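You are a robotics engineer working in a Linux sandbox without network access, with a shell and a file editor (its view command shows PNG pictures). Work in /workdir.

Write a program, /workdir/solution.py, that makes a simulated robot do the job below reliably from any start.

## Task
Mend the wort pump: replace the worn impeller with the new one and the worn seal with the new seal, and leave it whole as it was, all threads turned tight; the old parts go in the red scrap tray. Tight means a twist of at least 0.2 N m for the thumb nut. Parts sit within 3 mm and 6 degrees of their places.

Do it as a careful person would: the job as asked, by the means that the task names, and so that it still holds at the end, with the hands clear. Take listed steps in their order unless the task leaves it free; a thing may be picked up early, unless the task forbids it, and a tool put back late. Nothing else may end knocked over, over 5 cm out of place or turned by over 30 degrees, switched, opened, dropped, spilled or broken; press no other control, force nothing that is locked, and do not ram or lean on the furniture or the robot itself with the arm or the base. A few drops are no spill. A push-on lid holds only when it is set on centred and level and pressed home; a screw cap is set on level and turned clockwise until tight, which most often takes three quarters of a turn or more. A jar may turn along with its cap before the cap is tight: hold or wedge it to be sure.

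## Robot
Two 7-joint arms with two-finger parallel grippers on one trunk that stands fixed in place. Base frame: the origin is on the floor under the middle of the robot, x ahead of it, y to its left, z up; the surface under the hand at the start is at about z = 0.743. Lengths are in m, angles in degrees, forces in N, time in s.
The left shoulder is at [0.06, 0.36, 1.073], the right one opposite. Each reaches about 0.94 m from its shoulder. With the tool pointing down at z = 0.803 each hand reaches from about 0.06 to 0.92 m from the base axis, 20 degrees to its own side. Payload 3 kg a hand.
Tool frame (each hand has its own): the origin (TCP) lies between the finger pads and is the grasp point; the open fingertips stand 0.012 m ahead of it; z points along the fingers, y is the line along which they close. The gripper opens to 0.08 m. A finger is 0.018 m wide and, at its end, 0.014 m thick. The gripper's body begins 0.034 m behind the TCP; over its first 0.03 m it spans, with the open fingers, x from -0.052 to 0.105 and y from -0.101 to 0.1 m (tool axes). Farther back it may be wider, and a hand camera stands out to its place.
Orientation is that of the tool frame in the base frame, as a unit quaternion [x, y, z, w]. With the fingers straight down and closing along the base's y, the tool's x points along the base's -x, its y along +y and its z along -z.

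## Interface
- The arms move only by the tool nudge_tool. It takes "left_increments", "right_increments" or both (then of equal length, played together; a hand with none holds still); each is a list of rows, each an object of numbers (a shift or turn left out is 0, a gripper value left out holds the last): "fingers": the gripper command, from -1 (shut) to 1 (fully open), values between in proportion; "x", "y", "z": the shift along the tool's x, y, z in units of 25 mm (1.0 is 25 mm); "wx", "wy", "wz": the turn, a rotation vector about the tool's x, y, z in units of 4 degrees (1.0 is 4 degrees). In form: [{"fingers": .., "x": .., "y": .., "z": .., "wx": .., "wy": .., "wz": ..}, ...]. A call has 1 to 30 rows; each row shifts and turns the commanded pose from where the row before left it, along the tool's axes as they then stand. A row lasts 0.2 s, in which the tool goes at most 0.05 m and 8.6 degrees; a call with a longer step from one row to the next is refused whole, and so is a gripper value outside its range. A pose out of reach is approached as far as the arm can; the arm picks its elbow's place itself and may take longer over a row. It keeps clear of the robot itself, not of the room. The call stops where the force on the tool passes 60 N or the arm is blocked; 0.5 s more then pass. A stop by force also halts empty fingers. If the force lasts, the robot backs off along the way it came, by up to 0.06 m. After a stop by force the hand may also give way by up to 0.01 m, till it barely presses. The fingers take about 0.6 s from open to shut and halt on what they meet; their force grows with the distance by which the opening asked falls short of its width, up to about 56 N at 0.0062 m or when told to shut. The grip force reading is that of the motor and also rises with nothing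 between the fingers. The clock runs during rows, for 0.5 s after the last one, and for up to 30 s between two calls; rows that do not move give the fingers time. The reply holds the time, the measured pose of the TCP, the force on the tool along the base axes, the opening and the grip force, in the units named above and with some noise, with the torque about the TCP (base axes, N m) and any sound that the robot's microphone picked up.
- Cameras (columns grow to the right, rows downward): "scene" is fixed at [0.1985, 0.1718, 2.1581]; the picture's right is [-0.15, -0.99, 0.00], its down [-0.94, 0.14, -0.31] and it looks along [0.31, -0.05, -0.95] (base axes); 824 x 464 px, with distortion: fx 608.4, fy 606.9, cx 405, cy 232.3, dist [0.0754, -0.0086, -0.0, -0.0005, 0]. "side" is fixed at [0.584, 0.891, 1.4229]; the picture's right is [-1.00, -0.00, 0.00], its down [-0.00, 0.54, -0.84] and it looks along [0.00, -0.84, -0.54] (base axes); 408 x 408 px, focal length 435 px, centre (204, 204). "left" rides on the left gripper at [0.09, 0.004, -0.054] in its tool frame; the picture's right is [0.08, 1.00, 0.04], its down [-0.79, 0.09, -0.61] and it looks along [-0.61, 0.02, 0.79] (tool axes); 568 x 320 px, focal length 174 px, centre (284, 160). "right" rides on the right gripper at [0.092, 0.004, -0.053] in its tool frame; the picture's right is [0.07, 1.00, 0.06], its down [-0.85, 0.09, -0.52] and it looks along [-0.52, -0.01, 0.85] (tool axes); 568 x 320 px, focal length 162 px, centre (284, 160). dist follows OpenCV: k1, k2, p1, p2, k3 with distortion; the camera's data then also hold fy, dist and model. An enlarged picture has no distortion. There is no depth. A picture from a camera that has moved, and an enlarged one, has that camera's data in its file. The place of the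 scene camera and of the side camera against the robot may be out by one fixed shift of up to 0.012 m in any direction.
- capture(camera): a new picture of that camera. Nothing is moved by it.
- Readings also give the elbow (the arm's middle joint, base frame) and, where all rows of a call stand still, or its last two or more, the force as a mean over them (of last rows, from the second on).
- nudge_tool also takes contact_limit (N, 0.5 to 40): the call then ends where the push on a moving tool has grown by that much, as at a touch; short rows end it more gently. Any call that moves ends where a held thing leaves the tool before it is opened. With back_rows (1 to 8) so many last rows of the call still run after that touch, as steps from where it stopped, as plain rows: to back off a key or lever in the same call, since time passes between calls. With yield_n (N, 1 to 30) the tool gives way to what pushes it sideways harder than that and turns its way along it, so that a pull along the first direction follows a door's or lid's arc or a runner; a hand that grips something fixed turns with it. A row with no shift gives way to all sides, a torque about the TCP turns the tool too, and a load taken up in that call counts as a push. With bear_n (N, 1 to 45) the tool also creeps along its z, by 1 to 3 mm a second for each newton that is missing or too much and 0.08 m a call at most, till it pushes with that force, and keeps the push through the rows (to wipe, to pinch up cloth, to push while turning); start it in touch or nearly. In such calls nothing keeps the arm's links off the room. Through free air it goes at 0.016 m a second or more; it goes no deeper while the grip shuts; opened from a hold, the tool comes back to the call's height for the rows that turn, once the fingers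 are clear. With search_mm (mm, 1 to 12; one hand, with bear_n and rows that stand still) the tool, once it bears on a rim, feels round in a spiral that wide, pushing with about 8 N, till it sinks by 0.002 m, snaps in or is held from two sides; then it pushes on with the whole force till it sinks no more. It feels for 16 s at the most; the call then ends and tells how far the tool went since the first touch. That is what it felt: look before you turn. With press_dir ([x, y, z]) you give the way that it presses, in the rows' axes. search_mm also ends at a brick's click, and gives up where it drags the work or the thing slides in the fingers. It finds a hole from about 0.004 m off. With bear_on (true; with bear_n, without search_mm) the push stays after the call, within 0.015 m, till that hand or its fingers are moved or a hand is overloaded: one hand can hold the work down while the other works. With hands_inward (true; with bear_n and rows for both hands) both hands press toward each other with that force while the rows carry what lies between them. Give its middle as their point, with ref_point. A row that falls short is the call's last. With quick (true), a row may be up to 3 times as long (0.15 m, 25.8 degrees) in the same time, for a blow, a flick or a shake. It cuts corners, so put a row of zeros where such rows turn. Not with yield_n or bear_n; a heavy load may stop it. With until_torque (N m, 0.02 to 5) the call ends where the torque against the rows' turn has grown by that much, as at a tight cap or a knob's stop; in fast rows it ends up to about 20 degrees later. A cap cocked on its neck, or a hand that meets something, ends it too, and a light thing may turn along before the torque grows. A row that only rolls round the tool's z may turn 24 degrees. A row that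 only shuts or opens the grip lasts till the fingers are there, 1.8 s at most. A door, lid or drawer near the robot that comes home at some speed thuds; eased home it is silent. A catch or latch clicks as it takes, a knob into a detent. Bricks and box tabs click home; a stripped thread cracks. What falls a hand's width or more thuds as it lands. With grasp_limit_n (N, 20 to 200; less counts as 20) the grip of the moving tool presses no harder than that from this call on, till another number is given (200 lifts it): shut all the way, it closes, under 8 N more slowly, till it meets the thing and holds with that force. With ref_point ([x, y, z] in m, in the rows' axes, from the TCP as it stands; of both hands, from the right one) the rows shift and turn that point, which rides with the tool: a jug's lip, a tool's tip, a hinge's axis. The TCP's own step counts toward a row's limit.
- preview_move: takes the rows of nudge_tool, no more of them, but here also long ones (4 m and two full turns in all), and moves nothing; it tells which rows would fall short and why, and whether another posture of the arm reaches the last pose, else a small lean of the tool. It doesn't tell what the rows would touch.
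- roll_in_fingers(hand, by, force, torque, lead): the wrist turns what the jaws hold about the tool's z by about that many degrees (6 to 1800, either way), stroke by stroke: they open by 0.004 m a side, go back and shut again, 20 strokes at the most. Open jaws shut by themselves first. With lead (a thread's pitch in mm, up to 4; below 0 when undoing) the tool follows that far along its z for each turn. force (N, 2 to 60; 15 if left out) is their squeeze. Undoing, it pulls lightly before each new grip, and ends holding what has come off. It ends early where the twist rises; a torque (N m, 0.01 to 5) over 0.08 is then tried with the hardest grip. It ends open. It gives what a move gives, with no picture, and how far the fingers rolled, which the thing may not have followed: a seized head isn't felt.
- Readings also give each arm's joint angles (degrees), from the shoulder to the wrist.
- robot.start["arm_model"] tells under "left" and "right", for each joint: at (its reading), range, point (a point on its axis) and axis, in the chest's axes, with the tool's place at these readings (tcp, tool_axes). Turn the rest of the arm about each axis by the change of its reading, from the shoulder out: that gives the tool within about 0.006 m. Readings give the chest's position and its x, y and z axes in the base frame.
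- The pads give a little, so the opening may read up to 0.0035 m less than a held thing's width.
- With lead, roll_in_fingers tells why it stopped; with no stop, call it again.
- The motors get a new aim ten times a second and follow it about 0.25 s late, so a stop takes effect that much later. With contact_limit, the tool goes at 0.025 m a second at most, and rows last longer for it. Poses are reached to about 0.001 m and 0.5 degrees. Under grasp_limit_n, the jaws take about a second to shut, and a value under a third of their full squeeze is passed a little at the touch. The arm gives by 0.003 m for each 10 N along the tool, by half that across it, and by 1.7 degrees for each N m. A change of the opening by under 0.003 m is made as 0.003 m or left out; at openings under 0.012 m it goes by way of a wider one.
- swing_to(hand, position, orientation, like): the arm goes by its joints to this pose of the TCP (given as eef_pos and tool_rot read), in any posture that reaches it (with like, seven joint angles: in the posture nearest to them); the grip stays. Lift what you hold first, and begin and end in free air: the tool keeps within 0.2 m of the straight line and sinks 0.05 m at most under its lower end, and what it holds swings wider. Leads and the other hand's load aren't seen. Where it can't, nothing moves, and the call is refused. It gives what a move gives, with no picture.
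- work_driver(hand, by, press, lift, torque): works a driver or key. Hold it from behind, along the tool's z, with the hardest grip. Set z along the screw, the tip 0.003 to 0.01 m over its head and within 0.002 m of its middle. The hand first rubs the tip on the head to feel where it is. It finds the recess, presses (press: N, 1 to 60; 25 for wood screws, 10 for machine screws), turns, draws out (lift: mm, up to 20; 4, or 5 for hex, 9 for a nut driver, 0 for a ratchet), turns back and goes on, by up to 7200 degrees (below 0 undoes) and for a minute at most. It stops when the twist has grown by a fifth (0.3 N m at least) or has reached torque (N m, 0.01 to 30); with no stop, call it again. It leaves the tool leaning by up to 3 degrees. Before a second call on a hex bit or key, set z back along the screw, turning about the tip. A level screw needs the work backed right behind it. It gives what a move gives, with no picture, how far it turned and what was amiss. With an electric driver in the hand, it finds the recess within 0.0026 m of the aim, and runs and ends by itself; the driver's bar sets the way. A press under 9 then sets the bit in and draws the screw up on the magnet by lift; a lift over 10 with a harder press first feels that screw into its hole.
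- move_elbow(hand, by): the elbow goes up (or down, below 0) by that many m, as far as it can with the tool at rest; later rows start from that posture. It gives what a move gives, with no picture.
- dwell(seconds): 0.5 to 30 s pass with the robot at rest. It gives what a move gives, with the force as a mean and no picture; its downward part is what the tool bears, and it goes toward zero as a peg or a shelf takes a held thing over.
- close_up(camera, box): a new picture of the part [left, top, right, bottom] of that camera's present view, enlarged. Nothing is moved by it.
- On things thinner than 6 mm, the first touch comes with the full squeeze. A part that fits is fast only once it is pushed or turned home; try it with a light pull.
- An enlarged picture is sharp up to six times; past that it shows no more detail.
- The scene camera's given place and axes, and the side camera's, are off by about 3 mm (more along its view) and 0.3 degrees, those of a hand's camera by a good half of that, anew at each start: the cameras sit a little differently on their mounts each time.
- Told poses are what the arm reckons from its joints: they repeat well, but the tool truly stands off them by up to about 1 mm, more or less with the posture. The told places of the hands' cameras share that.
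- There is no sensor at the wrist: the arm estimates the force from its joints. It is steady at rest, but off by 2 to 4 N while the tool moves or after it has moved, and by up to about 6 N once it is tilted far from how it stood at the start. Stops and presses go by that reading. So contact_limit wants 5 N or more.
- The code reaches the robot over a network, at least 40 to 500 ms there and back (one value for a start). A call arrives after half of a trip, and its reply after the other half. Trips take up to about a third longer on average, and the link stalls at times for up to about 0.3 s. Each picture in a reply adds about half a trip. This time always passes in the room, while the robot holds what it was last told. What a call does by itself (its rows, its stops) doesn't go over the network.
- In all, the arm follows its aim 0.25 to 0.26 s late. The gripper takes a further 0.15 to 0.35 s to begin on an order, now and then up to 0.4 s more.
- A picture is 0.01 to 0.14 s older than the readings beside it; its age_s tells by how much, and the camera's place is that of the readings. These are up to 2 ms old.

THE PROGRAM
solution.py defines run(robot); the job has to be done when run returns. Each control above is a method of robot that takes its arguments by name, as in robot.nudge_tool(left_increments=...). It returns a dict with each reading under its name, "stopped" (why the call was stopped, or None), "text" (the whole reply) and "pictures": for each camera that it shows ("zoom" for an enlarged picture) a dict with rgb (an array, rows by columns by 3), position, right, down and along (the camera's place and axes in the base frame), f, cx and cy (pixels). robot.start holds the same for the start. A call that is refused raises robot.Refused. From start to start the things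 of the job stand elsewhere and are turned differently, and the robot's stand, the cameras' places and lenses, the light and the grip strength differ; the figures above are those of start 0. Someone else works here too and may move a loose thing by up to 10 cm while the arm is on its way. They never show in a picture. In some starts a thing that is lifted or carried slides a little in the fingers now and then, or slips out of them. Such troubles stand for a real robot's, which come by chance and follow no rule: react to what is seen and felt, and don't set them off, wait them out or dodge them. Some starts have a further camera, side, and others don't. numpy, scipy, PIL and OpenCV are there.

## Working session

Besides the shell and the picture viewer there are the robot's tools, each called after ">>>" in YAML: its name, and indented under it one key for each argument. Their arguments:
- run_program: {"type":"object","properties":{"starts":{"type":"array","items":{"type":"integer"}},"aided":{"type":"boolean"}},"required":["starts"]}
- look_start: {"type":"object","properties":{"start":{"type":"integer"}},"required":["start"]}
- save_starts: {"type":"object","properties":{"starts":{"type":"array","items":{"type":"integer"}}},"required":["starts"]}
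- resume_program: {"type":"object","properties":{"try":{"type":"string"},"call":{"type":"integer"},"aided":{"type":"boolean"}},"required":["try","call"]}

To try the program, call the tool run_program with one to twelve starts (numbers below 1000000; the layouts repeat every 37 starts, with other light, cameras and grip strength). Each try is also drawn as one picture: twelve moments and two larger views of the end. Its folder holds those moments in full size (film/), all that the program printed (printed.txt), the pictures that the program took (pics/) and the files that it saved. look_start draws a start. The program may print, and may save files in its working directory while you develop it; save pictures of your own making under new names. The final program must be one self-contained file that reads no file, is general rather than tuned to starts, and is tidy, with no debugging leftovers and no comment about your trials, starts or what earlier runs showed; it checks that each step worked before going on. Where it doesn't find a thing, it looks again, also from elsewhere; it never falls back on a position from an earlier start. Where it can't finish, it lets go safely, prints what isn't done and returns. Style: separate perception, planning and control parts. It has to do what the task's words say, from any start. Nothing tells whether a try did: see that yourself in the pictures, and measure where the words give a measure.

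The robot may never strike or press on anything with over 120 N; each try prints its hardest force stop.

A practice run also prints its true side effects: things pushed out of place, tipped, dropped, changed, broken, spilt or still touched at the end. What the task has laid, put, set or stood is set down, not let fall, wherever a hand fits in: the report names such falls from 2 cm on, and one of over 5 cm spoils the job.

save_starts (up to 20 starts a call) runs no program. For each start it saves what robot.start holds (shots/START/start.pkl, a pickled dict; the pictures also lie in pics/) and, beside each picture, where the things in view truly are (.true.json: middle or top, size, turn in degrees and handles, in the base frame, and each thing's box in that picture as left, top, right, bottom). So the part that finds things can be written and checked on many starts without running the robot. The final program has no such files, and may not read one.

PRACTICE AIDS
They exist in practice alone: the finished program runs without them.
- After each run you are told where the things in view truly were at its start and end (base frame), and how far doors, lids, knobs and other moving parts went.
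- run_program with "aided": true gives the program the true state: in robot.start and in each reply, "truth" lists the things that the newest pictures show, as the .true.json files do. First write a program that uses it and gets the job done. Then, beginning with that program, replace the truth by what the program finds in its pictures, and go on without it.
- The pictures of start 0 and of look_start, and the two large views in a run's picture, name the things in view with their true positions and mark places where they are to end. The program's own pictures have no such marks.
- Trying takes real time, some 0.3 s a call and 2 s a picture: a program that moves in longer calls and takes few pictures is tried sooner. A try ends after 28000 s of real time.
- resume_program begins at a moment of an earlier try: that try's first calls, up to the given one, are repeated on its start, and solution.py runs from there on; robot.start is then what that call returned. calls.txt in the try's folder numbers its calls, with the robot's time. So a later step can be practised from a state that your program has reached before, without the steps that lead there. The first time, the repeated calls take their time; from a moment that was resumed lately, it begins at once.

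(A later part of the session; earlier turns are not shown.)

```bash
cd /workdir && cat src/3_plan.py; cat dev/harness.py
```

```text
# ======================================================================================================
# Planning
# ======================================================================================================

UPPER_ARM, FOREARM, ARM_SPAN, WRIST_BACK, WRIST_ASIDE = 0.327, 0.393, 0.713, 0.207, 0.088
YAW_RANGE = {'left': (-190, 100), 'right': (-100, 190)}     # from the bearing of the hand off its shoulder

# The hand as balls (x, y, z, radius) in its tool frame: palm, plug, camera with its bracket, and neck.
HAND_BALLS = np.array([(x, y, -0.052, 0.018) for x in (-0.008, 0.008) for y in np.linspace(-0.084, 0.084, 9)]
                      + [(-0.032, 0, -0.075, 0.02), (0.089, 0, -0.062, 0.027), (0.05, 0, -0.085, 0.02),
                         (0, 0, -0.13, 0.055), (0, 0, -0.2, 0.06)])
# One shut finger: the face of its tip, its pad and its root.
FINGER_BALLS = np.array([(x, y, 0.0105, 0.0015) for x in np.linspace(-0.008, 0.008, 5) for y in np.linspace(0.001, 0.013, 4)]
                        + [(0, 0.009, -0.004, 0.009), (0, 0.016, -0.022, 0.012)])
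LONG_WAY = 0.12         # from this distance on the arm is swung by its joints, and the hand may stray and sink

Strokes = namedtuple('Strokes', 'reach lean low high')


class Bench:
    """What is known of the table and the things on it. Obstacles are posts: upright cylinders (x, y, top, radius)."""

    def __init__(self, pump, tray, parts, spots, clutter):
        self.pump, self.tray, self.parts = pump, tray, parts
        self.spots = spots          # places on the table, well inside its edges
        self.clutter = clutter      # posts of the things that are no part of the job

    @property
    def table_z(self):
        return self.pump.foot[2]

    def posts(self, *without):
        pump, tray = self.pump, self.tray
        posts = [(*pump.axis(top), radius * pump.scale)
                 for top, radius in ((PLATE_Z, PLATE_R), (FLANGE_Z, FLANGE_R), (SPIGOT_Z, SPIGOT_R))]
        posts += [(*top, 0.003) for top in (pump.axis(PIN_Z), *pump.studs(STUD_Z))]
        along, across = (tray.length / 2 - 0.003) * heading(tray.yaw), (tray.width / 2 - 0.003) * heading(tray.yaw + 90)
        for wall, run in ((along, across), (-along, across), (across, along), (-across, along)):
            posts += [(*at(tray.middle + wall + share * run, self.table_z + TRAY_H), 0.004)
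                      for share in np.linspace(-1, 1, 15)]
        for part in self.parts:
            if part not in without and part.kind is COVER:
                posts += [(*part.top, INLET_R * part.scale), (*part.top - 0.036 * part.scale * UP, part.radius)]
            elif part not in without:
                posts.append((*part.top, part.radius))
        return np.vstack([posts, self.clutter])


class Hold:
    """How a part sits in a hand: its top and axes in the tool frame, and the hand's lean that sets it upright."""

    def __init__(self, part, pos, tool, seen=None):
        self.part, self.top, self.axes = part, (part.top - pos) @ tool, tool.T @ part.axes
        self.seen = seen        # the top and axes as the hand's camera sees them
        lean = np.degrees(np.arctan2(-self.axes[0, 2], -self.axes[2, 2]))
        self.lean = lean if abs(lean) > 1.5 else 0.0
        upright = tool_axes(Pose(pos, 0.0, self.lean)) @ self.axes
        self.turn = bearing(upright[:, 0])      # the part's yaw less the hand's
        self.depth = part.height * upright[2, 2] + part.radius * np.hypot(*upright[:2, 2])      # top to lowest point

    def pose_for(self, top, yaw):
        """The hand pose with this yaw that holds the part upright with its top there."""
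        pose = Pose(top, yaw, self.lean)
        return shifted(pose, -tool_axes(pose) @ self.top)

    def placed(self, pos, tool):
        """The part's top and axes with the hand there."""
        return pos + tool @ self.top, tool @ self.axes

    def balls(self, pose):
        """Balls round the part's lower rim."""
        top, axes = self.placed(pose.pos, tool_axes(pose))
        rim = (self.part.radius - 0.005) * heading(np.arange(0, 360, 30)) - (self.part.height - 0.005) * UP
        return np.column_stack([top + rim @ axes.T, np.full(len(rim), 0.005)])


class Reach:
    """Where one arm can go and what room it takes."""

    def __init__(self, side, shoulder):
        self.side, self.shoulder = side, shoulder

    def wrist(self, pose):
        along = tool_axes(pose)[:, 2]
        neck = pose.pos - WRIST_BACK * along
        inward = self.shoulder - neck
        return neck + WRIST_ASIDE * unit(inward - (inward @ along) * along)

    def _arm_angles(self, pose):
        """With the elbow up: the arm's bearing and the slopes of upper arm and forearm."""
        offset = self.wrist(pose) - self.shoulder
        length = min(np.linalg.norm(offset), ARM_SPAN)
        slope = np.arctan2(offset[2], np.hypot(*offset[:2]))
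        bends = [np.arccos((near ** 2 + length ** 2 - far ** 2) / (2 * near * length))
                 for near, far in ((UPPER_ARM, FOREARM), (FOREARM, UPPER_ARM))]
        return bearing(offset), slope + bends[0], slope - bends[1]

    def _elbow_and_wrist(self, pose):
        turn, *slopes = self._arm_angles(pose)
        limbs = [length * (np.cos(slope) * heading(turn) + np.sin(slope) * UP)
                 for length, slope in zip((UPPER_ARM, FOREARM), slopes)]
        return self.shoulder + np.cumsum(limbs, axis=0)

    def posture(self, pose):
        """Joint angles near those that reach the pose with the elbow up and the upper arm not twisted."""
        turn, upper, fore = self._arm_angles(pose)
        upper, fore, mirror = np.degrees(upper), np.degrees(fore), np.sign(self.shoulder[1])
        return [-mirror * turn, 75 - upper, 0, upper - fore + 27, 0, fore + 78, mirror * (pose.yaw - turn)]

    def slack(self, pose):
        """How much farther the arm could stretch."""
        return ARM_SPAN - np.linalg.norm(self.wrist(pose) - self.shoulder)

    def yaws(self, point, period, phase=0.0):
        """The yaws, whole periods from phase, that the wrist can take at this point."""
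        low, high = bearing(point - self.shoulder) + np.array(YAW_RANGE[self.side])
        return np.arange(low + (phase - low) % period, high, period)

    def strain(self, pose):
        """From 0 with the wrist in the middle of its turn to 1 at either end."""
        low, high = YAW_RANGE[self.side]
        return abs(2 * (pose.yaw - bearing(pose.pos - self.shoulder)) - low - high) / (high - low)

    def nearest(self, pose):
        """The pose drawn level toward the shoulder until it is in reach."""
        return shifted(pose, 1.15 * min(self.slack(pose), 0) * heading(bearing(pose.pos - self.shoulder)))

    def balls(self, pose, opening=None, hold=None):
        """The hand and forearm as balls in the base frame; with the fingers if an opening is given, and with the load."""
        local = HAND_BALLS
        if opening is not None:
            finger = FINGER_BALLS + [0, opening / 2, 0, 0]
            local = np.vstack([local, finger, finger * [1, -1, 1, 1]])
        elbow, wrist = self._elbow_and_wrist(pose)
        bulge = wrist + 0.075 * heading(bearing(wrist - self.shoulder) + 90)
        balls = [np.column_stack([pose.pos + local[:, :3] @ tool_axes(pose).T, local[:, 3]]),
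                 [(*point, 0.06) for point in (bulge, *np.linspace(wrist, elbow - 0.06 * UP, 5))]]
        return np.vstack(balls + ([hold.balls(pose)] if hold else []))

    def rest(self):
        """A pose beside the work, out of the scene camera's way."""
        return Pose(self.shoulder + [0.22, 0.24 * np.sign(self.shoulder[1]), 0.05], 0.0, 0.0)


def gap(balls, posts):
    """The least distance between any ball and any post; below 0 where they overlap."""
    out = apart(balls[:, None], posts) - posts[:, 3]
    up = balls[:, None, 2] - posts[:, 2]
    distance = np.where((out > 0) & (up > 0), np.hypot(out, up), np.maximum(out, up))
    return float((distance - balls[:, None, 3]).min())


def best_pose(reach, poses, posts, opening, hold=None, cost=None, least=0.002):
    """Of the poses in reach and at least so clear of the posts, the one with fair room and least cost; else None."""
    cost = cost or reach.strain
    rated = [(gap(reach.balls(pose, opening, hold), posts), cost(pose), pose) for pose in poses if reach.slack(pose) >= 0]
    rated = [(min(room, 0.02) - 0.01 * price, pose) for room, price, pose in rated if room > least and price < np.inf]
    return max(rated, key=lambda entry: entry[0])[1] if rated else None


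def plan_path(reach, start, goal, bench, hold=None):
    """The corners of a way up, across and down that clears everything."""
    def corners(z):
        return [raised(pose, max(z - pose.pos[2], 0)) for pose in (start, goal)] + [goal]

    posts, distance = bench.posts(hold and hold.part), apart(start.pos, goal.pos)
    hang = max(FINGERTIP, hold.depth + hold.top[2] if hold else 0)
    near = apart(np.linspace(start.pos, goal.pos, 12)[:, None], posts).min(axis=0) < 0.3
    safe = posts[near, 2].max(initial=bench.table_z + 0.05) + hang + 0.07
    if distance < 0.005 and abs(start.yaw - goal.yaw) + abs(start.lean - goal.lean) < 5:
        return corners(max(start.pos[2], goal.pos[2]))
    if distance < LONG_WAY:
        for z in np.arange(max(start.pos[2], goal.pos[2]), safe, 0.01):
            up, over, _ = corners(z)
            if all(gap(reach.balls(pose, 0.06, hold), posts) > 0.015 for pose in [up] + line(up, over, 0.02, 12)):
                return corners(z)
    return corners(safe)


def opening_for(part):
    return part.grip_width + (0.018 if part.kind in (NUT, COVER) else 0.015)


def wall_grip(seal, yaw, quarter, lean):
    """The pose with the seal's wall between the fingertips, on the side a quarter turn from the hand's yaw."""
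    out = unit(np.cross(seal.axes[:, 2], heading(yaw + quarter - 90)))
    return Pose(seal.top + (seal.radius - seal.grip_width / 2) * out - seal.grip_depth * UP, yaw, lean)


def grip_poses(reach, part, lean):
    """The ways to take an upright part: a seal by its wall, an impeller by two vane tips, the others by the top."""
    point = part.top - part.grip_depth * UP
    if part.kind is SEAL:
        return [wall_grip(part, yaw, quarter, lean) for yaw in reach.yaws(point, 15) for quarter in (-90, 90)]
    period, phase = (60, part.yaw + 90) if part.kind is IMPELLER else (15, part.yaw)
    return [Pose(point, yaw, lean) for yaw in reach.yaws(point, period, phase)]


def plan_grip(reaches, part, bench, lean=0, cost=None):
    """Which arm takes a part, and how: with this lean if it can be, and by the first arm if that can."""
    posts = bench.posts(part)
    for least, more, reach in product((0.007, 0.002), (0, 12, 22, 32, 42), reaches):
        poses = [pose for tried in {lean + more, lean - more} for pose in grip_poses(reach, part, tried)]
        pose = best_pose(reach, poses, posts, opening_for(part), cost=cost, least=least)
        if pose:
            return reach, pose
    raise Trouble(f'no hand can get at the {part.name}')


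def amend_grip(reach, part, bench, grip):
    """The grip most like the planned one, now that the part has been seen from near; else None."""
    return best_pose(reach, grip_poses(reach, part, grip.lean), bench.posts(part), opening_for(part), least=0,
                     cost=lambda pose: abs(pose.yaw - grip.yaw) / 20 + apart(pose.pos, grip.pos) / 0.01)


def plan_perched_grip(reach, seal, bench):
    """How to take a seal that lies askew on the pump, with nothing but its wall between the fingers; else None."""
    posts = bench.posts(seal)
    for deeper in (0.0025, 0.001, -0.0005):
        poses = [raised(wall_grip(seal, yaw, quarter, 0.0), -deeper) for yaw in reach.yaws(seal.top, 3) for quarter in (-90, 90)]
        poses = [pose for pose in poses if gap(reach.balls(pose, seal.grip_width), posts) > 0.001]
        pose = best_pose(reach, poses, posts, opening_for(seal), cost=lambda pose: 0.1 * reach.strain(pose), least=0.001)
        if pose:
            return pose
    return None


def plan_spots(reaches, part, bench):
    """Roomy places on the table, near the pump, where all these arms can easily take the part; the best first."""
    posts = bench.posts(part)
    room = (apart(bench.spots[:, None], posts) - posts[:, 3] - 0.04 * (posts[:, 2] > bench.table_z + 0.08)).min(axis=1)
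    distance = np.array([apart(bench.spots, reach.shoulder) for reach in reaches])
    slack = np.minimum(ARM_SPAN + WRIST_ASIDE - 0.01 - distance, distance - 0.28).min(axis=0)
    merit = np.minimum(room - part.radius, 0.075) + 0.5 * np.minimum(slack, 0.1) - 0.15 * apart(bench.spots, bench.pump.foot)
    fit = (room > part.radius + 0.015) & (slack > 0.04)
    return [at(spot, bench.table_z) for spot in bench.spots[fit][distinct_best(merit[fit], bench.spots[fit], 6, 0.04)]]


def plan_set_down(reach, hold, yaw, places, bench):
    """The hand pose that stands the held part on one of these places, with little turning from this yaw; else None."""
    poses = [hold.pose_for(place + hold.depth * UP, turned) for place in places for turned in reach.yaws(place, 15, yaw)]
    return best_pose(reach, poses, bench.posts(hold.part), opening_for(hold.part), hold,
                     cost=lambda pose: abs(pose.yaw - yaw) / 360 + 0.3 * reach.strain(pose), least=0.005)


def tray_places(tray):
    """Places in either half of the tray."""
    return [tray.middle + along * tray.length * heading(tray.yaw) + across * heading(tray.yaw + 90)
            for along in (-0.22, 0.22) for across in (0, -0.009, 0.009)]


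def in_tray(part, tray):
    inside = np.abs((part.middle - tray.middle) @ about_z(tray.yaw))[:2] + part.radius
    return bool(np.all(inside < [tray.length / 2, tray.width / 2]))


def plan_strokes(reaches, top, posts, leans=(0, 4, -4, 7, -7, 10, -10, 13, -13, 16, -16)):
    """The arm, its lean, and the lowest and highest yaw for turning a nut whose top is here."""
    options = []
    for lean, reach in product(leans, reaches):
        yaws = reach.yaws(top, 5)
        runs, count = ndimage.label([reach.slack(Pose(top + 0.02 * UP, yaw, lean)) >= 0
                                     and gap(reach.balls(Pose(top, yaw, lean)), posts) > 0.005 for yaw in yaws])
        spans = [yaws[runs == run + 1] for run in range(count)]
        options += [(np.ptp(span) - 5 * abs(lean), Strokes(reach, lean, span[0], span[-1])) for span in spans if len(span) > 9]
        if any(merit > 170 for merit, _ in options):
            break
    if not options:
        raise Trouble('a nut is out of reach')
    return max(options, key=lambda option: option[0])[1]



# ---- development only
import pickle, traceback, time, copy, os, sys
np.set_printoptions(suppress=True, precision=4, linewidth=200)
_log = open('log.txt', 'w'); TRUTH = {}; FRESH = set(); CALLS = [0]; CLOCK = [0]; REP = [None]; DEPTH = [0]; AGE = {}
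def log(*a):
    _log.write('%4d %4.0f ' % (CALLS[0], CLOCK[0]) + ' ' * DEPTH[0] + ' '.join(str(x) for x in a) + '\n'); _log.flush()
mm = lambda v: (np.asarray(v, float) * 1000).round(1)
def tname(part): return 'thumb nut' if part.kind == NUT else 'pump cover' if part.kind == COVER else part.name
def tmid(t):
    c = np.array(t.get('centre', t.get('top')))
    if t['name'] == 'pump cover' and t['tilt'] < 10: c = c - 0.0063 * heading(t['yaw'])
    return c
def true_of(part):
    ts = TRUTH.get(tname(part))
    if not ts or part.top is None: return None
    return min(ts, key=lambda t: np.linalg.norm(tmid(t) - part.middle))
def vs(part):
    t = true_of(part)
    if part.top is None: return part.name + ' nowhere'
    s = f'{part.name} {part.middle.round(3)} tilt {part.tilt:.0f}'
    if t is None: return s
    dy = wrap(part.yaw - t['yaw'] - 23, 60) if part.kind == IMPELLER else wrap(part.yaw - t['yaw']) if part.kind == COVER else 0
    return s + f'/{t["tilt"]} ERR {mm(part.middle - tmid(t))}' + (f' dy {dy:.1f}' if dy else '') + ('' if tname(part) in FRESH else ' (stale)')
INHAND = {}; SUP = ['']
def note(rep):
    tr = rep.get('truth')
    if not tr: return
    if isinstance(tr, dict): tr = tr.get('things', [])
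    new = {}
    for t in tr: new.setdefault(t['name'], []).append(t)
    arms = list(REP[0].hands.arms.values()) if REP[0] else []
    for n, ts in new.items():
        if n in TRUTH and len(ts) <= len(TRUTH[n]):
            for t in ts:
                o = min(TRUTH[n], key=lambda o: np.linalg.norm(tmid(o) - tmid(t)))
                if np.linalg.norm(tmid(o) - tmid(t)) > 0.006 and all(np.linalg.norm(a.pos - tmid(t)) > 0.05 for a in arms): log('!MOVED', n, tmid(o), '->', tmid(t), o['yaw'], t['yaw'], t.get('tilt'))
    TRUTH.update(new); FRESH.clear(); FRESH.update(new)
    for a in arms:
        if a.hold and tname(a.hold.part) in FRESH:
            t = min(TRUTH[tname(a.hold.part)], key=lambda t: np.linalg.norm(tmid(t) - a.pos)); loc = (tmid(t) - a.pos) @ a.axes
            if np.linalg.norm(loc) < 0.06:
                if a.side in INHAND and (np.linalg.norm(loc - INHAND[a.side][0]) > 0.0022 or abs(t['tilt'] - INHAND[a.side][1]) > 2): log('!SLID', t['name'], mm(INHAND[a.side][0]), mm(loc), 'tilt', INHAND[a.side][1], t['tilt']); del INHAND[a.side]
                INHAND.setdefault(a.side, (loc, t['tilt']))
        elif not a.hold: INHAND.pop(a.side, None)
_call = Link.call; _raw = open('raw.txt', 'w')
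def call(self, name, **k):
    CALLS[0] += 1
    try: rep = _call(self, name, **k)
    except Refusal as e: log('REFUSED', e, str(k)[:200]); raise
    CLOCK[0] = self.readings['clock']; note(rep)
    side = 'left' if 'left_increments' in k else 'right'; r = self.readings
    if name == 'nudge_tool':
        rows = k[side + '_increments']
        _raw.write(f"{CALLS[0]} {side[0]} n={len(rows)} dz={sum(q.get('z', 0) for q in rows) * 25:.1f} wz={sum(q.get('wz', 0) for q in rows) * 4:.0f} f={rows[0].get('fingers', '')!s:.5} {[v for n, v in k.items() if 'incr' not in n]} p={r[side + '_eef_pos']} F={r[side + '_ft_force']} T={r[side + '_torque'][2]} w={r[side + '_width']} q={np.round(r[side + '_joint angles'])[[0, 1, 2, 6]].astype(int)} {(rep['stopped'] or '')[29:90]}\n"); _raw.flush()
    for l in rep.get('text', '').split('\n'):
        if 'out of reach' in l or 'passed its limit' in l or 'sound' in l.lower() or 'heard' in l.lower() or 'search_mm' in k and ('felt' in l or 'search' in l): log('TEXT', l[:250])
    return rep
Link.call = call
_cview = Camera._view
def cview(self, picture):
    v = _cview(self, picture); v.call = CALLS[0]; v.cam = self.name; return v
Camera._view = cview
def plain(x):
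    if isinstance(x, View):
        d = {k: v for k, v in x.__dict__.items() if k in ('place', 'axes', 'focal', 'centre', 'dist', 'hand', 'call', 'cam')}; d['shape'] = x.rgb.shape; return ('@View', d)
    if isinstance(x, tuple) and hasattr(x, '_fields'): return ('@' + type(x).__name__, [plain(v) for v in x])
    if isinstance(x, (Part, Pump, Bench, Hold, Reach)): return ('@' + type(x).__name__, plain(x.__dict__))
    if isinstance(x, dict): return {k: plain(v) for k, v in x.items()}
    if isinstance(x, (list, tuple)): return type(x)(plain(v) for v in x)
    return x
def record(fn):
    f = globals()[fn]
    def g(*a, **k):
        args = plain(a); t0 = time.process_time(); out = f(*a, **k)
        with open('rec.pkl', 'ab') as h: pickle.dump(dict(fn=fn, args=args, out=plain(out), truth=copy.deepcopy(TRUTH), fresh=set(FRESH), call=CALLS[0]), h)
        if isinstance(out, list) and out and isinstance(out[0], Sighting): SUP[:] = ['sup %.2f' % out[0].support]
        return out
    globals()[fn] = g
for fn in [n for n in list(globals()) if n.startswith('find_') and n != 'find_part'] + ['measure_pump', 'map_table']: record(fn)
def trace(cls, name):
    f = getattr(cls, name)
    def g(self, *a, **k):
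        part = next((x for x in a if isinstance(x, Part)), None) or next((x.hold.part for x in a if isinstance(x, Arm) and x.hold), None)
        arm = next((x for x in a if isinstance(x, Arm)), None); before = part and part.top; DEPTH[0] += 1
        try: out = f(self, *a, **k)
        finally: DEPTH[0] -= 1
        arm = out if isinstance(out, Arm) else arm
        log(name, out if isinstance(out, (bool, np.bool_, float)) else '', f'{arm.side[0]} y{arm.aim.yaw:.0f} l{arm.aim.lean:.0f} w{arm.width * 1000:.1f}' if arm else '', vs(part) if part else '', 'mv %s' % mm(part.top - before) if name in ('sight', 'gauge') and before is not None else '', SUP[0] if name in ('sight', 'gauge', 'search') else '')
        return out
    setattr(cls, name, g)
for n in ('sight', 'search', 'gauge', 'grasp', 'check_tray', 'feel_height'):
    if hasattr(Handler, n): trace(Handler, n)
for n in ('enter', 'wind_down', 'lift_seal', 'shove_seal', 'is_tight', 'seat_seal'):
    if hasattr(Repair, n): trace(Repair, n)
class Pk(pickle.Pickler):
    def persistent_id(self, o):
        if isinstance(o, Link): return 'link'
        if isinstance(o, type) and globals().get(o.__name__) is o: return 'g:' + o.__name__
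        if isinstance(o, Kind): return 'g:' + next(n for n in ('NUT', 'COVER', 'IMPELLER', 'SEAL') if globals()[n] == o)
        if isinstance(o, np.ndarray) and o.ndim > 1 and o.size > 100000: return 'z:' + repr(o.shape)
def save_state(rep):
    with open('state_%d.pkl' % CALLS[0], 'wb') as h: Pk(h).dump(rep.__dict__)
def load_state(path, link):
    class Un(pickle.Unpickler):
        def persistent_load(self, i): return link if i == 'link' else globals()[i[2:]] if i[0] == 'g' else np.zeros(eval(i[2:]), np.float32)
    return Un(open(path, 'rb')).load()
_steps = Repair.steps; RESUME = None; UNTIL = None; HOOK = {}
_init = Repair.__init__
def init(self, robot):
    if not RESUME: return _init(self, robot)
    self.__dict__.update(load_state('/workdir/runs/%s/state_%d.pkl' % RESUME[:2], Link(robot))); CALLS[0] = RESUME[1]
Repair.__init__ = init
def steps(self):
    REP[0] = self; link = self.hands.scene.link; note(link.robot.start)
    def wrap_step(title, f):
        def g(*a):
            DEPTH[0] = 0; log('=====', title); save_state(self)
            try:
                if title in HOOK: HOOK[title](self)
                f(*a)
            except Trouble as t: log('TROUBLE', t); raise
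            except Exception: log('CRASH', traceback.format_exc()); raise
            if title.startswith('survey') and TRUTH:
                log('pump', self.pump.foot, round(self.pump.scale, 4), round(self.pump.outlet, 1), 'table err', mm(self.pump.foot[2] - TRUTH['new impeller'][0]['foot_top_z'][0]), 'fitter', self.fitter.side, 'clutter', len(self.bench.clutter))
                for p in self.bench.parts: log('  ', vs(p))
        return g
    out = [(t, wrap_step(t, f), *a) for t, f, *a in _steps(self)]; titles = [s[0] for s in out]
    return out[titles.index(RESUME[2]) if RESUME else 0:titles.index(UNTIL) + 1 if UNTIL else None]
Repair.steps = steps
```

```bash
cd /workdir && cat src/2a_view.py src/2b_parts.py
```

```text
# ======================================================================================================
# Perception
# ======================================================================================================

# Weights on log red, green and blue: in these tones the wanted things stand out dark.
GREY, RED, NOT_BLUE = np.array([0.35, 0.45, 0.2]), np.array([0.7, 0.3, 0.0]), np.array([1.0, 0.0, -1.0])
# Brightness and, stressed, the two colour differences: for edges that may show in any of them.
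ANY_TONE = np.array([GREY, [1.5, -1.5, 0], [0.6, 0.6, -1.2]]).T


class View:
    """A picture with its camera's geometry. hand is the TCP, tool axes and opening of the hand that took it."""

    def __init__(self, picture, error=0.0, hand=None):
        self.rgb = np.asarray(picture['rgb'], np.float32)
        self.place = np.asarray(picture['position']) + error
        self.axes = np.array([picture['right'], picture['down'], picture['along']])
        self.focal = np.array([picture['f'], picture.get('fy', picture['f'])])
        self.centre = np.array([picture['cx'], picture['cy']]) - 0.5
        self.dist = np.array(picture.get('dist', np.zeros(5)), float)
        self.hand = hand

    def depth(self, points):
        return (points - self.place) @ self.axes[2]

    def pixel_size(self, point):
        return max(self.depth(point), 0.02) / self.focal[0]

    def pixels(self, points):
        local = (points - self.place) @ self.axes.T
        flat = local[..., :2] / np.maximum(local[..., 2:], 1e-3)
        if self.dist.any():
            k1, k2, p1, p2, k3 = self.dist
            r2 = np.minimum((flat * flat).sum(axis=-1, keepdims=True), 1.5)
            flat = flat * (1 + k1 * r2 + k2 * r2 ** 2 + k3 * r2 ** 3 + 2 * flat @ [[p2], [p1]]) + r2 * [p2, p1]
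        return flat * self.focal + self.centre

    def at_height(self, point, z):
        """Where the line of sight through the point has this height."""
        return self.place + (point - self.place) * (z - self.place[2]) / (point[2] - self.place[2])

    @cached_property
    def tones(self):
        """Log colours: their differences do not depend on the light."""
        return np.log(cv2.GaussianBlur(self.rgb, (0, 0), 0.9) + 12)

    @cached_property
    def slopes(self):
        smooth, level = (cv2.GaussianBlur(self.rgb, (0, 0), blur) for blur in (0.9, 4))
        return [np.gradient(smooth, axis=axis) / (level + 20) for axis in (1, 0)]

    @cached_property
    def clear(self):
        """1 where the picture is not covered by the hand's own fingers or palm."""
        mask = np.ones(self.rgb.shape[:2], np.float32)
        if self.hand:
            pos, axes, opening = self.hand
            blocks = [[(x, y, -0.034) for x in (-0.2, 0.022) for y in (-0.11, 0.11)]]
            for outline in (((0, 0.012), (0.015, 0.012), (0, -0.007), (0.016, -0.007)),
                            ((0.002, -0.007), (0.016, -0.007), (0.012, -0.034), (0.033, -0.034))):
                blocks += [[(x, sign * (opening / 2 + y), z) for x in (-0.01, 0.01) for y, z in outline]
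                           for sign in (-1, 1)]
            for block in blocks:
                corners = self.pixels(pos + np.array(block) @ axes.T)
                cv2.fillConvexPoly(mask, cv2.convexHull(np.round(corners).astype(np.int32)), 0)
        return cv2.erode(mask, np.ones((5, 5), np.uint8), borderValue=0)

    def shows(self, points):
        return sample(self.clear, self.pixels(points)) > 0.5


def sample(image, pixels):
    """The image's values at these pixel coordinates."""
    grid = np.atleast_2d(pixels).astype(np.float32)
    values = cv2.remap(image, grid.reshape(-1, *grid.shape[-2:]), None, cv2.INTER_LINEAR, borderMode=cv2.BORDER_REPLICATE)
    return values.reshape(pixels.shape[:-1] + image.shape[2:])


def level_grid(middle, reach, step):
    """Points on a level square, or with two reaches an oblong, round the middle."""
    x, y = (np.arange(-half, half + step / 2, step) for half in np.broadcast_to(reach, 2))
    return middle + np.stack(np.broadcast_arrays(x[:, None], y, 0.0), axis=-1)


# ---- Edges. Each has a point, a direction along the edge and one toward its lighter side (zero if not known).

def arc(radius, z, lighter=0, start=0, span=360, middle=0.0):
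    """A level arc; lighter is 1 if the outside is the lighter, -1 if the inside is."""
    count = int(max(np.radians(span) * radius / 0.0015, span / 15, 1))
    angles = start + span * (np.arange(count) + 0.5) / count
    return np.stack([middle + radius * heading(angles) + z * UP, heading(angles + 90), lighter * heading(angles)], axis=1)


def straight(a, b, lighter=(0, 0, 0), step=0.0015):
    a, b = np.array(a, float), np.array(b, float)
    count = int(max(np.linalg.norm(b - a) / step, 1))
    points = a + (b - a) * ((np.arange(count) + 0.5) / count)[:, None]
    return np.stack(np.broadcast_arrays(points, unit(b - a), np.array(lighter, float)), axis=1)


def cylinder(radius, top, bottom, eye, lighter=0):
    """The outline of an upright cylinder as seen from the eye."""
    toward, half = bearing(eye), np.degrees(np.arccos(min(radius / np.hypot(*eye[:2]), 0.99)))
    near, far = (toward - half, 2 * half), (toward + half, 360 - 2 * half)
    sides = [straight(radius * out + top * UP, radius * out + bottom * UP, lighter * out)
             for out in heading(toward + np.array([-half, half]))]
    return np.vstack([arc(radius, top, lighter, *(far if eye[2] > top else near)),
                      arc(radius, bottom, lighter, *(near if eye[2] > bottom else far))] + sides)


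def unhidden(edges, eye, radius, heights):
    """The edges that are not behind level discs of this radius at these heights."""
    for z in heights:
        share = (z - edges[:, 0, 2]) / (eye[2] - edges[:, 0, 2])
        crossing = edges[:, 0] + share[:, None] * (eye - edges[:, 0])
        edges = edges[(share < 1e-6) | (share > 1) | (apart(crossing, (0, 0)) > radius + 0.001)]
    return edges


def carried(edges, pos, axes):
    """Edges given in a frame, in the base frame."""
    return edges @ axes.T + np.array([pos, np.zeros(3), np.zeros(3)])


def contrast(view, outline, tone, pos, axes, shifts):
    """How well an outline, roughly placed, shows at each of these shifts; 1 at best."""
    edges = carried(outline((view.place - pos) @ axes), pos, axes)
    edges = edges[::max(len(edges) // max(40, 20000 // len(shifts)), 1)]
    across = unit(np.cross(edges[:, 1], edges[:, 0] - view.place)) * max(0.0011, view.pixel_size(pos))
    side = np.sign((across * edges[:, 2]).sum(axis=1))
    one, other = (view.pixels(edges[:, 0] + sign * across + shifts[:, None]) for sign in (1, -1))
    step = sample(view.tones, one) - sample(view.tones, other)
    step = np.where(side, side * (step @ tone), np.linalg.norm(step @ ANY_TONE, axis=-1) - 0.1)
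    return (np.tanh(step / 0.2) * sample(view.clear, one)).mean(axis=1)


def match_edges(view, edges, tone, reach):
    """The best edge in the picture within reach (pixels) of each: its pixel, normal, weight and distance."""
    pixel = view.pixels(edges[:, 0])
    along, lighter = (view.pixels(edges[:, 0] + 1e-4 * edges[:, i]) - pixel for i in (1, 2))
    normal = unit(along[:, ::-1] * [1, -1] + 1e-12)
    side = np.sign((lighter * normal).sum(axis=1))[:, None]
    offsets = np.arange(-reach - 0.5, reach + 0.6, 0.25)
    probes = pixel[:, None] + offsets[:, None] * normal[:, None]
    slope = sum(sample(view.slopes[i], probes) * normal[:, i, None, None] for i in (0, 1))
    strength = np.where(side, side * (slope @ tone), np.linalg.norm(slope @ ANY_TONE, axis=-1))
    peaks = (strength[:, 1:-1] >= strength[:, 2:]) & (strength[:, 1:-1] > strength[:, :-2])
    merit = peaks * strength[:, 1:-1] * (1 - 0.5 * (offsets[1:-1] / reach) ** 2)
    distance = offsets[1:-1][merit.argmax(axis=1)]
    weight = np.clip((merit.max(axis=1) - 0.008) / 0.025, 0, 1) * view.shows(edges[:, 0])
    return pixel + distance[:, None] * normal, normal, weight, np.abs(distance)


def fit_frame(views, outline, tone, pos, axes, spread, reach, basis=np.eye(3)):
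    """Move a frame so that its edges lie on those in the pictures.

    outline(eye) gives the edges seen from that place, both in the frame. spread is how far the frame may be off:
    three shifts and three turns, along the basis. Returns the frame and the share of its edges that was found.
    """
    spread = np.concatenate([spread[:3], np.radians(spread[3:])])
    change = np.zeros(6)

    def frame(change):
        shift, turn = (change * spread).reshape(2, 3) @ basis.T
        return pos + shift, Rotation.from_rotvec(turn).as_matrix() @ axes

    def matches(reach):
        here, turned = frame(change)
        for view in views:
            edges = outline((view.place - here) @ turned)
            reach_px = max(reach / view.pixel_size(here), 2)
            yield (view, edges[:, 0], reach_px) + match_edges(view, carried(edges, here, turned), tone, reach_px)

    def misfit(change, found):
        here, turned = frame(change)
        errors = [0.3 * change]
        for view, points, reach_px, pixel, normal, weight, _ in found:
            off = ((view.pixels(here + points @ turned.T) - pixel) * normal).sum(axis=1) / (0.3 * reach_px)
            errors.append(np.sign(off) * np.sqrt(weight * np.log1p(off * off)))
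        return np.concatenate(errors)

    for step_reach in np.geomspace(reach, 0.0006, 5):
        change = least_squares(misfit, change, args=(list(matches(step_reach)),), method='lm', xtol=1e-4).x
    here, turned = frame(change)
    found = seen = 0
    for view, points, _, _, _, weight, distance in matches(0.002):
        found += (weight * (distance < max(0.0005 / view.pixel_size(here), 1.3))).sum()
        seen += max(view.shows(here + points @ turned.T).sum(), 0.7 * len(points))
    return here, turned, found / seen


# ---- Outlines of the parts at scale 1, from the middle of their tops: the round edges and those that show the yaw.

def knob_edges(eye):
    """Seen from low down, the far edge is that of the knob's smaller top face."""
    edges = cylinder(0.0138, -0.002, -0.0137, eye, 1)
    if eye[2] > np.hypot(*eye[:2]):
        return edges
    return np.vstack([edges[edges[:, 0, 2] < -0.0021], arc(0.0122, 0, 1, bearing(eye) + 110, 140)])


def nut_edges(eye):
    return [knob_edges(eye), unhidden(cylinder(0.0075, -0.018, -0.0412, eye), eye, 0.0138, (-0.002, -0.0137))], []


def cover_edges(eye):
    hole = STUD_CIRCLE * heading(0.0)
    lug = np.vstack([arc(0.0032, -0.058, middle=hole), arc(0.0092, -0.058, 0, -120, 240, hole)]
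                    + [straight((0.031, y, -0.058), (0.045, y, -0.058)) for y in (-0.008, 0.008)])
    flank = 0.008 * unit(np.cross(heading(0.0), eye + 0.0465 * UP))
    limbs = np.vstack([carried(lug, np.zeros(3), about_z(angle)) for angle in STUD_ANGLES]
                      + [straight(side + (0.032, 0, -0.0465), side + (0.07, 0, -0.0465)) for side in (flank, -flank)])
    body, limbs = (unhidden(edges, eye, INLET_R, np.linspace(0, -0.035, 8))
                   for edges in (arc(0.0302, -0.0357), unhidden(limbs, eye, 0.03, np.linspace(-0.0357, -0.06, 6))))
    return [arc(BORE_R, 0, 1), body[::2]], [limbs]


def impeller_edges(eye):
    spine = np.array([(0.0065, 0, 0), (0.0115, 0.0006, 0), (0.0165, 0.0036, 0), (0.0202, 0.0092, 0)]) @ about_z(23)
    vane = np.vstack([straight(a + 0.0011 * out, b + 0.0011 * out, -out) for a, b in zip(spine, spine[1:])
                      for out in heading(bearing(b - a) + np.array([-90, 90]))])
    shank = unhidden(cylinder(0.0161, -0.0115, -0.0402, eye), eye, 0.0226, (-0.01, -0.0115))
    return ([arc(0.0032, 0.003, 1), arc(0.0065, 0.003, -1), cylinder(0.0226, -0.01, -0.0115, eye)[::2], shank[::2]],
            [carried(vane, np.zeros(3), about_z(angle)) for angle in range(0, 360, 60)])


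def seal_edges(eye):
    return [cylinder(0.030, -0.0007, -0.0043, eye, 1), arc(0.0252, -0.0007, -1, bearing(eye) - 85, 170),
            arc(0.0252, -0.0043, -1, bearing(eye) + 95, 170)], []


def finger_edges(opening):
    """Where the black pads meet the light fingers, in the tool frame."""
    seams = [((0.0111, 0.008, -0.004), (0.0106, 0.0081, 0.009)), ((0.0079, 0.0067, -0.0071), (-0.0061, 0.0067, -0.0071))]
    return np.vstack([straight(*[(x, 0.0003 + sign * (opening / 2 + y), z) for x, y, z in seam], (0, sign, 0), 0.0007)
                      for seam in seams for sign in (-1, 1)])


EDGES = {NUT: nut_edges, COVER: cover_edges, IMPELLER: impeller_edges, SEAL: seal_edges}
YAWS = {NUT: [0], COVER: np.arange(0, 360, 2), IMPELLER: np.arange(0, 60, 4), SEAL: [0]}

Sighting = namedtuple('Sighting', 'top axes support')


def scaled(outline, scale):
    return lambda eye: outline(eye / scale) * np.array([[scale], [1], [1]])


def outline_of(part, round_only=False):
    """In the pump, the impeller's shank is out of sight."""
    def outline(eye):
        round_edges, others = EDGES[part.kind](eye)
        edges = np.vstack(round_edges + ([] if round_only else others))
        return edges[edges[:, 0, 2] > -0.0116] if part.kind is IMPELLER and part.fitted else edges
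    return scaled(outline, part.scale)


def tone_of(part):
    return NOT_BLUE if part.name == 'new seal' else RED


def box_of_shifts(reaches, step):
    ticks = [step * np.arange(-round(reach / step), round(reach / step) + 1) for reach in reaches]
    return np.stack(np.meshgrid(*ticks), axis=-1).reshape(-1, 3)


def distinct_best(scores, points, count, spacing):
    """The indices of the highest scores whose points lie apart."""
    chosen = []
    for index in np.argsort(scores)[::-1]:
        if np.all(np.linalg.norm(points[chosen] - points[index], axis=1) >= spacing):
            chosen.append(index)
        if len(chosen) == count:
            break
    return chosen


def find_part(view, part, stances, shifts, spread, basis=np.eye(3), any_yaw=True):
    """Sightings of the part from among these stances (top, axes), each tried at these shifts; the best first.

    Worn vanes still tell the yaw, but are not in shape enough for the fine fit.
    """
    rough, whole, fine = (outline_of(part, round_only) for round_only in (any_yaw, False, part.name == 'worn impeller'))
    tone = tone_of(part)
    guesses = []
    for top, axes in stances:
        scores = contrast(view, rough, tone, top, axes, shifts)
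        guesses += [(scores[i], top + shifts[i], axes) for i in distinct_best(scores, shifts, 2, 0.005)]
    sightings = []
    keys = np.array([[*top, *0.03 * axes[:, 2]] for _, top, axes in guesses])
    for _, top, axes in (guesses[i] for i in distinct_best([guess[0] for guess in guesses], keys, 4, 0.005)):
        if any_yaw:
            nudges = box_of_shifts((0.001, 0.001, 0), 0.001)
            axes = max((axes @ about_z(yaw) for yaw in YAWS[part.kind]),
                       key=lambda turned: contrast(view, whole, tone, top, turned, nudges).max())
        sightings.append(Sighting(*fit_frame([view], fine, tone, top, axes, spread, 0.002, basis)))
    return sorted(sightings, key=lambda sighting: -sighting.support)


def find_upright(view, part, top, reach):
    """Sightings of the part standing with its top at this height, within reach of this point."""
    tile = min(reach, max(0.03, view.depth(top) / 20))
    middles = top + box_of_shifts((reach - tile / 2, reach - tile / 2, 0), 2 * tile)
    stances = [(middle, np.eye(3)) for middle in middles if view.shows(middle + box_of_shifts((tile, tile, 0), tile)).any()]
    return find_part(view, part, stances, box_of_shifts((tile, tile, 0), 0.0015), (0.003, 0.003, 0, 0, 0, 3))


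def find_ring(view, part, top, floors):
    """Sightings of a seal near this point. If it lies level about as high as one of the floors, it is taken to be on that."""
    slants = [np.eye(3)] + [about(way, tilt) for way in heading(np.arange(0, 360, 30)) for tilt in (12, 24)]
    sightings = find_part(view, part, [(top, axes) for axes in slants], box_of_shifts((0.024, 0.024, 0.009), 0.003),
                          (0.004, 0.004, 0.004, 10, 10, 0), any_yaw=False)
    for index, (top, axes, support) in enumerate(sightings):
        z = min(floors + part.height, key=lambda z: abs(z - top[2]))
        if abs(z - top[2]) < 0.005 and axes[2, 2] > 0.997:
            sightings[index] = Sighting(view.at_height(top, z), np.eye(3), support)
    return sightings


def find_held(view, part, top, axes):
    """Sightings of a part between the fingers, where it may have slid or swung from this place."""
    pos, tool, _ = view.hand
    swings = [about(tool[:, 1], angle) for angle in range(-30, 31, 6)]
    spread = (0.003, 0.003, 0.003, 8, 8, 0) if part.kind is SEAL else (0.003, 0.0003, 0.003, 0, 5, 2)
    return find_part(view, part, [(pos + swing @ (top - pos), swing @ axes) for swing in swings],
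                     box_of_shifts((0.009, 0, 0.009), 0.001) @ tool.T, spread, tool, any_yaw=False)


def camera_error(view):
    """How far a hand's camera truly sits from its told place, in tool axes, judged by the open fingers; or None."""
    pos, axes, opening = view.hand
    view.hand = None
    shifts = box_of_shifts((0.007,) * 3, 0.001)
    shift = shifts[contrast(view, lambda eye: finger_edges(opening), GREY, pos, axes, shifts).argmax()]
    seen, _, support = fit_frame([view], lambda eye: finger_edges(opening), GREY, pos + shift, axes,
                                 (0.005, 0.005, 0.005, 0, 0, 0), 0.0015)
    return (pos - seen) @ axes if support > 0.75 else None


# ---- The pump, the tray and the table.

def pump_from(knobs):
    """The pump whose studs lie nearest to these three knobs, the knobs in the studs' order, and the misfit."""
    studs = (STUD_CIRCLE * heading(STUD_ANGLES)) @ [1, 1j, 0]
    fits = []
    for order in permutations(knobs):
        places = np.array(order) @ [1, 1j, 0]
        turn, middle = np.polyfit(studs, places, 1)
        foot = np.array([middle.real, middle.imag, np.mean(order, axis=0)[2] - NUT_SEATED_Z * abs(turn)])
        fits.append((Pump(foot, abs(turn), np.angle(turn, deg=True)), order, np.abs(middle + turn * studs - places).max()))
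    return min(fits, key=lambda fit: fit[2])


def head_outline(pump):
    """The knobs and the inlet of the closed pump, from the top of the inlet."""
    def outline(eye):
        knobs = STUD_CIRCLE * heading(STUD_ANGLES) + (NUT_SEATED_Z - COVER_Z) * UP
        return np.vstack([arc(BORE_R, 0, 1)] + [carried(knob_edges(eye - knob), knob, np.eye(3)) for knob in knobs])
    return scaled(outline, pump.scale)


def pump_candidates(view):
    """Pumps that three dark knobs round a dark bore suggest, the likeliest first."""
    step = 0.002
    grid = level_grid(at(WORK_MIDDLE, ROUGH_TABLE_Z + NUT_SEATED_Z - 0.007), WORK_REACH, step)
    slope = np.array(np.gradient(sample(view.tones @ RED, view.pixels(grid)))) * view.shows(grid)
    slope /= np.hypot(*slope) + 0.04

    def roundness(radius):
        return sum(np.roll(way[0] * slope[0] + way[1] * slope[1], -np.round(radius / step * way[:2]).astype(int), (0, 1))
                   for way in heading(np.arange(0, 360, 15))) / 24

    knob, bore, places = roundness(NUT.radius), roundness(BORE_R).ravel(), grid.reshape(-1, 3)
    scales, outlets = (values.ravel() for values in np.meshgrid(np.arange(0.86, 1.15, 0.02), np.arange(-180, 180, 1.5)))
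    studs = STUD_CIRCLE * scales[:, None, None] * heading(outlets[:, None] + STUD_ANGLES)
    found = []
    for index in distinct_best(bore, places, 60, 0.01):
        inlet = view.at_height(places[index], ROUGH_TABLE_Z + COVER_Z)
        scores = sample(knob, (inlet + studs - grid[0, 0])[..., 1::-1] / step)
        scores = scores.sum(axis=1) + scores.min(axis=1) + bore[index]
        best = scores.argmax()
        found.append((scores[best], Pump(inlet - COVER_Z * scales[best] * UP, scales[best], outlets[best])))
    return [pump for _, pump in sorted(found, key=lambda entry: -entry[0])[:3]]


def measure_pump(views, pump, reach, depth):
    """The pump and the tops of its nuts, from a guess that may be off by reach, and by depth in height; or None."""
    def fit(outline, guess, reach):
        shifts = box_of_shifts((reach, reach, min(reach, depth)), 0.002)
        scores = sum(contrast(view, outline, RED, guess, np.eye(3), shifts) for view in views)
        spread = (0.003, 0.003, depth, 0, 0, 0)
        return Sighting(*fit_frame(views, outline, RED, guess + shifts[scores.argmax()], np.eye(3), spread, 0.002))

    knobs = pump.studs(NUT_SEATED_Z)
    for step_reach in (reach, 0.004):
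        seen = [fit(scaled(knob_edges, pump.scale), knob, step_reach) for knob in knobs]
        pump, knobs, misfit = pump_from([sighting.top for sighting in seen])
    inlet = fit(outline_of(Part('cover', COVER, pump.scale), True), pump.axis(COVER_Z), 0.002)
    if misfit > 0.0015 or np.mean([sighting.support for sighting in seen + [inlet]]) < 0.45:
        return None
    return Pump(at(pump.foot, inlet.top[2] - COVER_Z * pump.scale), pump.scale, pump.outlet), list(knobs)


def fixed_camera_error(view, rough, pump):
    """How far the camera that saw the rough pump in this view sits from its told place."""
    seen, _, _ = fit_frame([view], head_outline(pump), RED, rough.axis(COVER_Z), about_z(pump.outlet),
                           (0.005, 0.005, 0.005, 0, 0, 1), 0.003)
    return pump.axis(COVER_Z) - seen


def hues(view, pump):
    """The picture's two colour differences, red to green and green to blue, less those of the table round the pump."""
    tones = cv2.GaussianBlur(view.tones, (0, 0), 0.7)
    hue = tones[..., :2] - tones[..., 1:]
    around = level_grid(pump.foot - [0.1, 0, 0], (0.18, 0.45), 0.01)
    return hue - np.median(sample(hue, view.pixels(around))[view.shows(around)], axis=0)


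def find_tray(view, pump, known=None):
    """The red tray, or None. If it is known from before, a part of it is enough."""
    step = 0.003
    grid = level_grid(at(WORK_MIDDLE, pump.foot[2]), WORK_REACH, step)
    redness = hues(view, pump)[..., 0]
    shown = view.shows(grid) & view.shows(grid + TRAY_H * UP)
    redness = shown * np.minimum(*(sample(redness, view.pixels(grid + z * UP)) for z in (0.003, TRAY_H)))
    level = ndimage.minimum_filter(redness, 12).max()
    blobs, count = ndimage.label(ndimage.binary_opening(redness > max(0.55 * level, 0.15), np.ones((3, 3))))
    if not count:
        return None
    red = blobs == np.bincount(blobs[blobs > 0]).argmax()
    if known:
        votes, best = np.where(red, 1, -0.3 * shown).astype(np.float32), []
        patch = level_grid(np.zeros(3), 0.129, step)
        for yaw in known.yaw + np.arange(-90, 90, 3):
            inside = np.all(np.abs(patch @ about_z(yaw))[..., :2] < [known.length / 2, known.width / 2], axis=-1)
            scores = cv2.filter2D(votes, -1, inside / inside.sum(), borderType=cv2.BORDER_CONSTANT)
            scores -= 0.3 * apart(grid, known.middle) + 0.001 * abs(yaw - known.yaw)
            best.append((scores.max(), yaw, grid.reshape(-1, 3)[scores.argmax()]))
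        score, yaw, middle = max(best, key=lambda entry: entry[0])
        return known._replace(middle=middle + TRAY_FLOOR * UP, yaw=yaw) if score > 0.45 else None
    middle, sides, yaw = cv2.minAreaRect(grid[red][:, :2].astype(np.float32))
    if not (0.08 < min(sides) and max(sides) < 0.25 and red.sum() * step ** 2 > 0.8 * sides[0] * sides[1]):
        return None
    return Tray(at(middle, pump.foot[2] + TRAY_FLOOR), yaw + 90 * (sides[1] > sides[0]), max(sides), min(sides))


def map_table(views, pump, known):
    """Places well inside the table's edges, and posts (x, y, top, radius) for whatever stands on it besides the known.

    Space is empty where any camera sees the table's wood through it.
    """
    step, heights = 0.015, np.arange(0, 0.3, 0.015)
    grid = level_grid(at(WORK_MIDDLE, pump.foot[2]), WORK_REACH, step)
    space = grid[:, :, None] + heights[:, None] * UP
    empty = np.zeros(space.shape[:3], bool)
    for view in views:
        hue = hues(view, pump)
        wood = (np.abs(hue[..., 0]) < 0.11) & (hue.sum(axis=-1) > -0.15) & (view.tones[..., 0] > np.log(50))
        empty |= view.shows(space) & (sample(ndimage.uniform_filter(wood.astype(np.float32), 4), view.pixels(space)) > 0.9)
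    patches, _ = ndimage.label(ndimage.binary_opening(empty[:, :, 0]))
    bare = patches == np.bincount(patches[patches > 0]).argmax()
    table = cv2.fillConvexPoly(np.zeros(bare.shape, np.uint8), cv2.convexHull(np.argwhere(bare.T).astype(np.int32)), 1)
    inside = ndimage.distance_transform_edt(np.pad(table, 1))[1:-1, 1:-1] * step
    tops = np.where(empty.any(axis=2), heights[empty.argmax(axis=2)], heights[-1])
    tops = np.minimum(tops, 0.07 + 3 * step * ndimage.distance_transform_edt(tops > 0))
    standing = ndimage.binary_opening((tops > 0) & (inside > 0.02), np.ones((2, 2)))
    hidden = np.zeros(bare.shape, bool)
    for *top, radius in known:
        shade = np.linspace(top, views[0].at_height(np.array(top), pump.foot[2]), 5)
        hidden |= apart(grid[:, :, None], shade).min(axis=2) < radius + 0.025
    standing &= ~hidden
    posts = np.column_stack([grid[standing] + tops[standing, None] * UP, np.full(standing.sum(), 0.6 * step)])
    return grid[bare & (inside > 0.11)], posts
```

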